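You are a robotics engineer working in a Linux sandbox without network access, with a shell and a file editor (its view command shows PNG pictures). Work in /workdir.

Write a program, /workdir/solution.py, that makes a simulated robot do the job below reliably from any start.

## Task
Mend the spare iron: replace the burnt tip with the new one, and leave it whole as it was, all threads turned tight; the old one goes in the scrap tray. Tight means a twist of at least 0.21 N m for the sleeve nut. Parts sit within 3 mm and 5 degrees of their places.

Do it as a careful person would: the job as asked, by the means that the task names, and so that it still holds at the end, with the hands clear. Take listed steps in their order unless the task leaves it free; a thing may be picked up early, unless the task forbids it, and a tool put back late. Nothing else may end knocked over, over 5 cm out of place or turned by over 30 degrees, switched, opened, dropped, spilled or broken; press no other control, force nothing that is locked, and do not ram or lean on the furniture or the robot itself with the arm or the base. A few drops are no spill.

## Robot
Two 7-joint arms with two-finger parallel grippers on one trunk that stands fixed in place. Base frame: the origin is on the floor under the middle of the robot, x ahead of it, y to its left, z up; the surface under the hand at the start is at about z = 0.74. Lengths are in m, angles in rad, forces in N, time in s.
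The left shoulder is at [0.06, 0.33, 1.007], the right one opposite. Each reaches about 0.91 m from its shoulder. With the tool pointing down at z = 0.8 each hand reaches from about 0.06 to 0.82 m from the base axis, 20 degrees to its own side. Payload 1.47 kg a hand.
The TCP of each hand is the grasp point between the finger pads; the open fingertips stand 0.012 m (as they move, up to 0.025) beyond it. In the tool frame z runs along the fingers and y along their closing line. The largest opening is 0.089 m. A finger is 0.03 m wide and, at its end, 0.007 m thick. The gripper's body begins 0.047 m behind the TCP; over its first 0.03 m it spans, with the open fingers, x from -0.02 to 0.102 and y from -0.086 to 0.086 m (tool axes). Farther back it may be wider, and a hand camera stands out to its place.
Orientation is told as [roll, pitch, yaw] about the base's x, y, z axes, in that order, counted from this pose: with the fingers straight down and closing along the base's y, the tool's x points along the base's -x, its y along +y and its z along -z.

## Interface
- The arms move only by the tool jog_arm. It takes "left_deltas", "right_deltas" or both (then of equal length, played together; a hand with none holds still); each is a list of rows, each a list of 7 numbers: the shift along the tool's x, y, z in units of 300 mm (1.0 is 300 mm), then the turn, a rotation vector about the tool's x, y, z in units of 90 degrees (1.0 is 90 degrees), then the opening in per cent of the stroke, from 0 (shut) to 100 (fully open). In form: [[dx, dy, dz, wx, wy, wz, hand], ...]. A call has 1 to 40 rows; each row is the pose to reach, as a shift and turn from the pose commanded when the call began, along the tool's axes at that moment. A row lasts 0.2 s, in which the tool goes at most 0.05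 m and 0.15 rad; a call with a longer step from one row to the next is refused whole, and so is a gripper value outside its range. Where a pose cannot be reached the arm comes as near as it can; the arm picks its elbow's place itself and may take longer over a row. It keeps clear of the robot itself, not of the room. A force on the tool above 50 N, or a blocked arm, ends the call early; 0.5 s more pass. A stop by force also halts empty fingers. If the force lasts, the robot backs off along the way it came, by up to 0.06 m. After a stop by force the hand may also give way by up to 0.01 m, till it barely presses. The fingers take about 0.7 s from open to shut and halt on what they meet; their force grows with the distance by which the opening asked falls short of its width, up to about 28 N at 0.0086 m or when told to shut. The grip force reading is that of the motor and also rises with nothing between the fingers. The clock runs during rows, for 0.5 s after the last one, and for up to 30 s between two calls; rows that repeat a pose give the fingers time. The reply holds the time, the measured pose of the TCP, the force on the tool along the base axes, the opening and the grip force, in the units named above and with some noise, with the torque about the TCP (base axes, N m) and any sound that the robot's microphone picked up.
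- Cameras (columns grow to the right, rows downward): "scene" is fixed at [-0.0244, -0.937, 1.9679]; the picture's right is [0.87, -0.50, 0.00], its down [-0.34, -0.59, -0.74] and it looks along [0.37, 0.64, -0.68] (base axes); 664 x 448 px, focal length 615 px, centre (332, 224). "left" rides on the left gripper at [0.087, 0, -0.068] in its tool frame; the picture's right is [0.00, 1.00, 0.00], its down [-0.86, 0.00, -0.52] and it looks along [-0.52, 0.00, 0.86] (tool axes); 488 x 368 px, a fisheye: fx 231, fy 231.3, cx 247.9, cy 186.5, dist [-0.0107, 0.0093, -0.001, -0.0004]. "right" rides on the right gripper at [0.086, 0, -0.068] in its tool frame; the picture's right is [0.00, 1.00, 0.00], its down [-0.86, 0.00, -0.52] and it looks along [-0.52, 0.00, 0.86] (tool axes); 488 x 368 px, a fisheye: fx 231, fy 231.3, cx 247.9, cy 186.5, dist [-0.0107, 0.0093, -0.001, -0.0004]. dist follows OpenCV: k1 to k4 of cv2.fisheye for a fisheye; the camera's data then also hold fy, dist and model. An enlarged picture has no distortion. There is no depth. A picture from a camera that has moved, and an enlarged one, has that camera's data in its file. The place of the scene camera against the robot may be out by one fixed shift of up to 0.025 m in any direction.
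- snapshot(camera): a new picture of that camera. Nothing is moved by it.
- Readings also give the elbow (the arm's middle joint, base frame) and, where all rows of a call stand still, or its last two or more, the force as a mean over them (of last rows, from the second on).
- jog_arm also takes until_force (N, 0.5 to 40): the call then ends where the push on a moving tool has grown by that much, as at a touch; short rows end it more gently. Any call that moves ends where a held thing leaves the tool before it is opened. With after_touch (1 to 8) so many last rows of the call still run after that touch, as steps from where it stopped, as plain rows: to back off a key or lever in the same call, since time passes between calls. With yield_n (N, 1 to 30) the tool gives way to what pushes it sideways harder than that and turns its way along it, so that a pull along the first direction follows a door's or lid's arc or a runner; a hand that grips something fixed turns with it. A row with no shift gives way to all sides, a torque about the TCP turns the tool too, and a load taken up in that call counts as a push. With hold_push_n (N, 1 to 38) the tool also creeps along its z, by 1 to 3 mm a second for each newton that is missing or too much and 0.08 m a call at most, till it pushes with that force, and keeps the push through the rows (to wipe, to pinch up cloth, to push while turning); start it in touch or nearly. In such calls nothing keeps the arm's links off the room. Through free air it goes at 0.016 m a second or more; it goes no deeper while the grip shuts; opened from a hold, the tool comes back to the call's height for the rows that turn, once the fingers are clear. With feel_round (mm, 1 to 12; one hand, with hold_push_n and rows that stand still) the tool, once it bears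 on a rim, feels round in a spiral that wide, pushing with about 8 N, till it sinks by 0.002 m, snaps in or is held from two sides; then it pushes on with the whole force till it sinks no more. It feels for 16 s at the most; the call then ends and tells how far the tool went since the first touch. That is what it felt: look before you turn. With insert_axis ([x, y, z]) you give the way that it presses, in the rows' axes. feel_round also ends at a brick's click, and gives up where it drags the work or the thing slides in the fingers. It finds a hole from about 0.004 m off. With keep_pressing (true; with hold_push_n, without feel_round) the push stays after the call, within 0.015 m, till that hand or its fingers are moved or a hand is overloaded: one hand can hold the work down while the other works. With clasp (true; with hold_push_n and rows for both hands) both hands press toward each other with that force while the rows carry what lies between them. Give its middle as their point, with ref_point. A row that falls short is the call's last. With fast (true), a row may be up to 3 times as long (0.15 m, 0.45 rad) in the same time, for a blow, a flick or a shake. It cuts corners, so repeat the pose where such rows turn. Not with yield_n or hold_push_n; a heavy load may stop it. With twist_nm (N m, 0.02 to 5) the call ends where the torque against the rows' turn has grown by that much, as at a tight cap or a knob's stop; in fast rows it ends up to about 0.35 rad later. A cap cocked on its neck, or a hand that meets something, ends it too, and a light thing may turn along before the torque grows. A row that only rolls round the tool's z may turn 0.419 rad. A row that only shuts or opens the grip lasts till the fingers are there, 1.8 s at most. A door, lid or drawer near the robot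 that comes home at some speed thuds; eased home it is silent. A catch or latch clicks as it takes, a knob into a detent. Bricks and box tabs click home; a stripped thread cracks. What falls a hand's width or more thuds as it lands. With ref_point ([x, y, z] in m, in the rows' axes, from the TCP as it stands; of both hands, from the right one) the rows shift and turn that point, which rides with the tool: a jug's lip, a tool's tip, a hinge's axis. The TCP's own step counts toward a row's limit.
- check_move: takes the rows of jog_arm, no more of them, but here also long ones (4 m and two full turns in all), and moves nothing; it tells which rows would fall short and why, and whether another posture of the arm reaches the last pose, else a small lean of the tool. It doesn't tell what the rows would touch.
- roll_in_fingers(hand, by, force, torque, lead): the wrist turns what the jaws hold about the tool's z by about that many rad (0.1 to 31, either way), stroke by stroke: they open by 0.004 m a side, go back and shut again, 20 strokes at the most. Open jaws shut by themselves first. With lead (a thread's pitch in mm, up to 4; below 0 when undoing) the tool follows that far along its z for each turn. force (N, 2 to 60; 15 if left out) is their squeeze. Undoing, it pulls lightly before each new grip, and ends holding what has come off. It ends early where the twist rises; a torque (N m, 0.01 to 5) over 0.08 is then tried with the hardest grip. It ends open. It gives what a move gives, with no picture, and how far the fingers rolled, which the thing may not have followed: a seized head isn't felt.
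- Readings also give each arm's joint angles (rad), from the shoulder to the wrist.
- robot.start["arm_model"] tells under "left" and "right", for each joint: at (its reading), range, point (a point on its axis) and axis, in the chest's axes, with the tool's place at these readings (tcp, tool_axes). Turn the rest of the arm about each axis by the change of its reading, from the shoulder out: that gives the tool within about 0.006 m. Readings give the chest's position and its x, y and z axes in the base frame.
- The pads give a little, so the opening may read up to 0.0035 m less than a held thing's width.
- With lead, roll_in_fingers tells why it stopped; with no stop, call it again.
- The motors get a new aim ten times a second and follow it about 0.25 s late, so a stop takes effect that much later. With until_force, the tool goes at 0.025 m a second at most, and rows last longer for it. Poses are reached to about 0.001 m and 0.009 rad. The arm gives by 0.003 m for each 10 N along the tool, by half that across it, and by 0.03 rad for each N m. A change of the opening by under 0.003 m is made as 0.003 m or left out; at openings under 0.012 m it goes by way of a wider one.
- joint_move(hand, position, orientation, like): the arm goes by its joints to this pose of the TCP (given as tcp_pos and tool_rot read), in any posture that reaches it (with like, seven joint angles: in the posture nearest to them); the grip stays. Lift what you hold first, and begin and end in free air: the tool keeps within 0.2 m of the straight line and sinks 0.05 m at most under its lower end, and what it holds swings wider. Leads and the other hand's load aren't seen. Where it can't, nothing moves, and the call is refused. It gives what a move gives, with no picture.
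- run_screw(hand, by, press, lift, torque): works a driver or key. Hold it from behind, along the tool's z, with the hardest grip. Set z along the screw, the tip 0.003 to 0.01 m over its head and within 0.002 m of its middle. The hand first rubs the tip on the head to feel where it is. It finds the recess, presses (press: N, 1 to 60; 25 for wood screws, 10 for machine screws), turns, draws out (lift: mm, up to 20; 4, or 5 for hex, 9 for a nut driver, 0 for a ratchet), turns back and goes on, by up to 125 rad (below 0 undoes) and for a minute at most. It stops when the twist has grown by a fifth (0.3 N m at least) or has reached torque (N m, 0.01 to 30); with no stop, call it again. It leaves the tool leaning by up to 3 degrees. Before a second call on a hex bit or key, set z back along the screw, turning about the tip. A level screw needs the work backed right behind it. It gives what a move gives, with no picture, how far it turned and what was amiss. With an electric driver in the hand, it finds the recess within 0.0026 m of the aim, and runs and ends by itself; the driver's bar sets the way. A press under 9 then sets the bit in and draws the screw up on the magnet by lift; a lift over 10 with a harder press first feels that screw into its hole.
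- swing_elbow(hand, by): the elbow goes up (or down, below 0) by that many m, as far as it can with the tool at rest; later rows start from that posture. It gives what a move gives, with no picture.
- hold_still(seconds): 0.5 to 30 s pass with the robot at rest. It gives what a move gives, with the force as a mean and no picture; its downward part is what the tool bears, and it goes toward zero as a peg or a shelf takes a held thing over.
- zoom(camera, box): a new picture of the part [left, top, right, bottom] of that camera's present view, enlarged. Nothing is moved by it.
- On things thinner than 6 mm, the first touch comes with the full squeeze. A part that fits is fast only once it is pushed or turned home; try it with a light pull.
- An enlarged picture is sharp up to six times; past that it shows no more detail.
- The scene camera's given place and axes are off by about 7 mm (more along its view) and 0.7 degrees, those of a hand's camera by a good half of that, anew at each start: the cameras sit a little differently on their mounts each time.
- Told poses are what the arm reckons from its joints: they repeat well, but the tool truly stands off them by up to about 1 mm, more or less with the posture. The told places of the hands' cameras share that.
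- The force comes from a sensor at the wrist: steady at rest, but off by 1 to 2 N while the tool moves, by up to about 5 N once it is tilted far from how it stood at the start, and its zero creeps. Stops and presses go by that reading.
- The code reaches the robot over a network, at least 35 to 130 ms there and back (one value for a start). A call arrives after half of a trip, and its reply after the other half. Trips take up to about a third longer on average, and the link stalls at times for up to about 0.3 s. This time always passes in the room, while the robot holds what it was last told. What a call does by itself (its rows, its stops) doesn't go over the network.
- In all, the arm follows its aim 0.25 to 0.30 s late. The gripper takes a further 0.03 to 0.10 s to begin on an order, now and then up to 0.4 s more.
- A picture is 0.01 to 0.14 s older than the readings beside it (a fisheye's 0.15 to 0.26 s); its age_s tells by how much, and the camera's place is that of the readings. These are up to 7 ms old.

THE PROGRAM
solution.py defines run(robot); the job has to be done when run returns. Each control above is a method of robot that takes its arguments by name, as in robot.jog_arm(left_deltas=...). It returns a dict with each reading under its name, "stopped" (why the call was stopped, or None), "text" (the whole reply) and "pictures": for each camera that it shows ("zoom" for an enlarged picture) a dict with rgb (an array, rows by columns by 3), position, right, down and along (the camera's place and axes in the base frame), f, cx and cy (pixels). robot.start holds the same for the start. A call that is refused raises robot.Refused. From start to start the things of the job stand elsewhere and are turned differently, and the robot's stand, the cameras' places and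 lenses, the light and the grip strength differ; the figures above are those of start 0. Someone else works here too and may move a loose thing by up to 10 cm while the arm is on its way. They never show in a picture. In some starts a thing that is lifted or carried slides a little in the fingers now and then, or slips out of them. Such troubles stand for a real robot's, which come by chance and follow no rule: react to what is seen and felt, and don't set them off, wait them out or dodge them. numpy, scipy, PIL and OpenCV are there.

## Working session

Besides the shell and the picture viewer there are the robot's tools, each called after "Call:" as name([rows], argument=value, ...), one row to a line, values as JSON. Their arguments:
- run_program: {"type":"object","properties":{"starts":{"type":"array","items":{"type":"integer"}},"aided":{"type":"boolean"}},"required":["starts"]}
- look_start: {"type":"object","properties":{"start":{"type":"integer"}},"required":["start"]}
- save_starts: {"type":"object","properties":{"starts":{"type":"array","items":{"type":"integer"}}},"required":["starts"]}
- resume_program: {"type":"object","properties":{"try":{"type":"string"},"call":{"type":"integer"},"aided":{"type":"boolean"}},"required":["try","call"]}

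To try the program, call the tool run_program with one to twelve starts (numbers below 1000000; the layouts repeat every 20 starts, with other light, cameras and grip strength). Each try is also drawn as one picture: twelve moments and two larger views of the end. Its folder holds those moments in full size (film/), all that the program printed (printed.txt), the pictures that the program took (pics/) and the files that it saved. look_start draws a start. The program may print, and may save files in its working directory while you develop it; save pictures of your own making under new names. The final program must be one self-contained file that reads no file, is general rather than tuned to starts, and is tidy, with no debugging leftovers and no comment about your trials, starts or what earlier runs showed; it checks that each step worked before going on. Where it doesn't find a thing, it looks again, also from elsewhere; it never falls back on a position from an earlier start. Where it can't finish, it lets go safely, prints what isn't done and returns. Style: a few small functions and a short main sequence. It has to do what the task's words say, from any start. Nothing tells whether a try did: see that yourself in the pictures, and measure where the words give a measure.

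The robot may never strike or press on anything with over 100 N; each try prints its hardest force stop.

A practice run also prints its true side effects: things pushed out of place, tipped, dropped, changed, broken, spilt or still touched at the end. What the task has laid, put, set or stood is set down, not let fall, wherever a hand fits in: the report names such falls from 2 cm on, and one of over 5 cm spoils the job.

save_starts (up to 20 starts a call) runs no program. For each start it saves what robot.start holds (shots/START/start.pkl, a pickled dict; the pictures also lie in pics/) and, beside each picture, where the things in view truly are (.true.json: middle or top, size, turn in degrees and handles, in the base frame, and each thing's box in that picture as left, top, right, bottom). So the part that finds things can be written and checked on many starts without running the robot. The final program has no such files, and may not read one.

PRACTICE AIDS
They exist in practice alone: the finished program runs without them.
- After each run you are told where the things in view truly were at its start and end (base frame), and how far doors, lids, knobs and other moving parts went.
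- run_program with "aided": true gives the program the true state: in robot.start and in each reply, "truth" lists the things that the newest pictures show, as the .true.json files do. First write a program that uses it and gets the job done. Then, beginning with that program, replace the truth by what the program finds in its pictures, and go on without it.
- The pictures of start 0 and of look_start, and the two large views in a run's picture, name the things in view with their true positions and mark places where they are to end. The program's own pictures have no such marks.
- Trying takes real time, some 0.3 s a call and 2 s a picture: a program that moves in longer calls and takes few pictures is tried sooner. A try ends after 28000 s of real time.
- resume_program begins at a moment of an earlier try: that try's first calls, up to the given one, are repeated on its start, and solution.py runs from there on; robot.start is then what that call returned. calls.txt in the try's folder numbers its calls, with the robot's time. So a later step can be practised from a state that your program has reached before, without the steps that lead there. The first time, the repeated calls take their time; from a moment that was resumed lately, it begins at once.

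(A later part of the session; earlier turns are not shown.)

Call:
resume_program(try="026_start100", call=304, aided=true)

```text
start 100: the program ran to its end; ended at 530 s after 16 calls; force stops 0; side effects: none; picture: runs/042_start100/film.png
truly, at the start (base frame, m): new tip middle [0.552, -0.034, 0.783], turned -87.0 degrees; tip sleeve middle [0.505, 0.04, 0.851], turned -90.0 degrees; sleeve nut middle [0.505, 0.04, 0.829], turned -90.0 degrees; burnt tip middle [0.505, 0.04, 0.861], turned -90.0 degrees; scrap tray top [0.47, 0.178, 0.744], turned -90.0 degrees; scrap tray middle [0.47, 0.178, 0.753], turned -90.0 degrees; power supply switch middle [0.578, -0.229, 0.782], turned to -12.0 degrees (shut -12.0, open 12.0); black test lead middle [0.417, -0.29, 0.743]; tip stand middle [0.592, -0.031, 0.751], turned 3.0 degrees; black plug middle [0.518, -0.259, 0.746], turned -90.0 degrees; black plug middle [0.524, -0.321, 0.746], turned -90.0 degrees; power supply middle [0.65, -0.278, 0.792], turned -90.0 degrees
truly, at the end (base frame, m): new tip middle [0.505, 0.04, 0.861], turned -86.0 degrees; tip sleeve middle [0.505, 0.04, 0.85], turned -86.0 degrees; sleeve nut middle [0.505, 0.04, 0.829], turned 55.0 degrees; burnt tip middle [0.47, 0.18, 0.75], turned -91.0 degrees; scrap tray top [0.47, 0.178, 0.744], turned -90.0 degrees; tip stand middle [0.592, -0.031, 0.751], turned 3.0 degrees; scrap tray middle [0.47, 0.178, 0.753], turned -90.0 degrees; leaflet middle [0.792, 0.053, 0.873], turned -89.0 degrees; power supply switch middle [0.578, -0.229, 0.782], turned to -12.0 degrees (shut -12.0, open 12.0); black plug middle [0.518, -0.259, 0.746], turned -90.0 degrees; power supply middle [0.65, -0.278, 0.792],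 turned -90.0 degrees; black test lead middle [0.417, -0.29, 0.743]; black plug middle [0.524, -0.321, 0.746], turned -90.0 degrees; red plug middle [0.525, -0.382, 0.746], turned -90.0 degrees
truly, parts that move: power supply switch turns from -12 (shut) to 12 (open) degrees: -12 at the start, -12 to -12 on the way, -12 at the end
0.21 turned 0.182 nut [(55.0, 0.829)] [(55.0, 0.829)] T -0.15 | stopped in row 11 (right hand): the torque grew by the amount asked; t
0.3 turned 0.025 nut [(55.0, 0.829)] [(55.0, 0.829)] T -0.22 | stopped in row 3 (right hand): the torque grew by the amount asked; th
```

```bash
cd /workdir && cp dev/core.py solution.py && md5sum solution.py runs/027_start119/solution.py; grep -n -E '#|open\(|truth|pickle' solution.py
```

```text
5b95f5d5ad12449558974915e6cdeb0d  solution.py
5b95f5d5ad12449558974915e6cdeb0d  runs/027_start119/solution.py
20:# A profile is (height, radius) in mm. width is what the jaws read, grip the height at which they pinch,
21:# seat the height of the foot on the iron, sag the slope of the axis when the part lies on its side.
33:# A pose of the hand, with the width of what it pinches there.
35:# How well a part's outline fits a picture with its foot and axis so.
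603:    # How far fingertips, fingers, linkage, body, plug, camera and wrist reach along the tool's -x, x, y and z.
```

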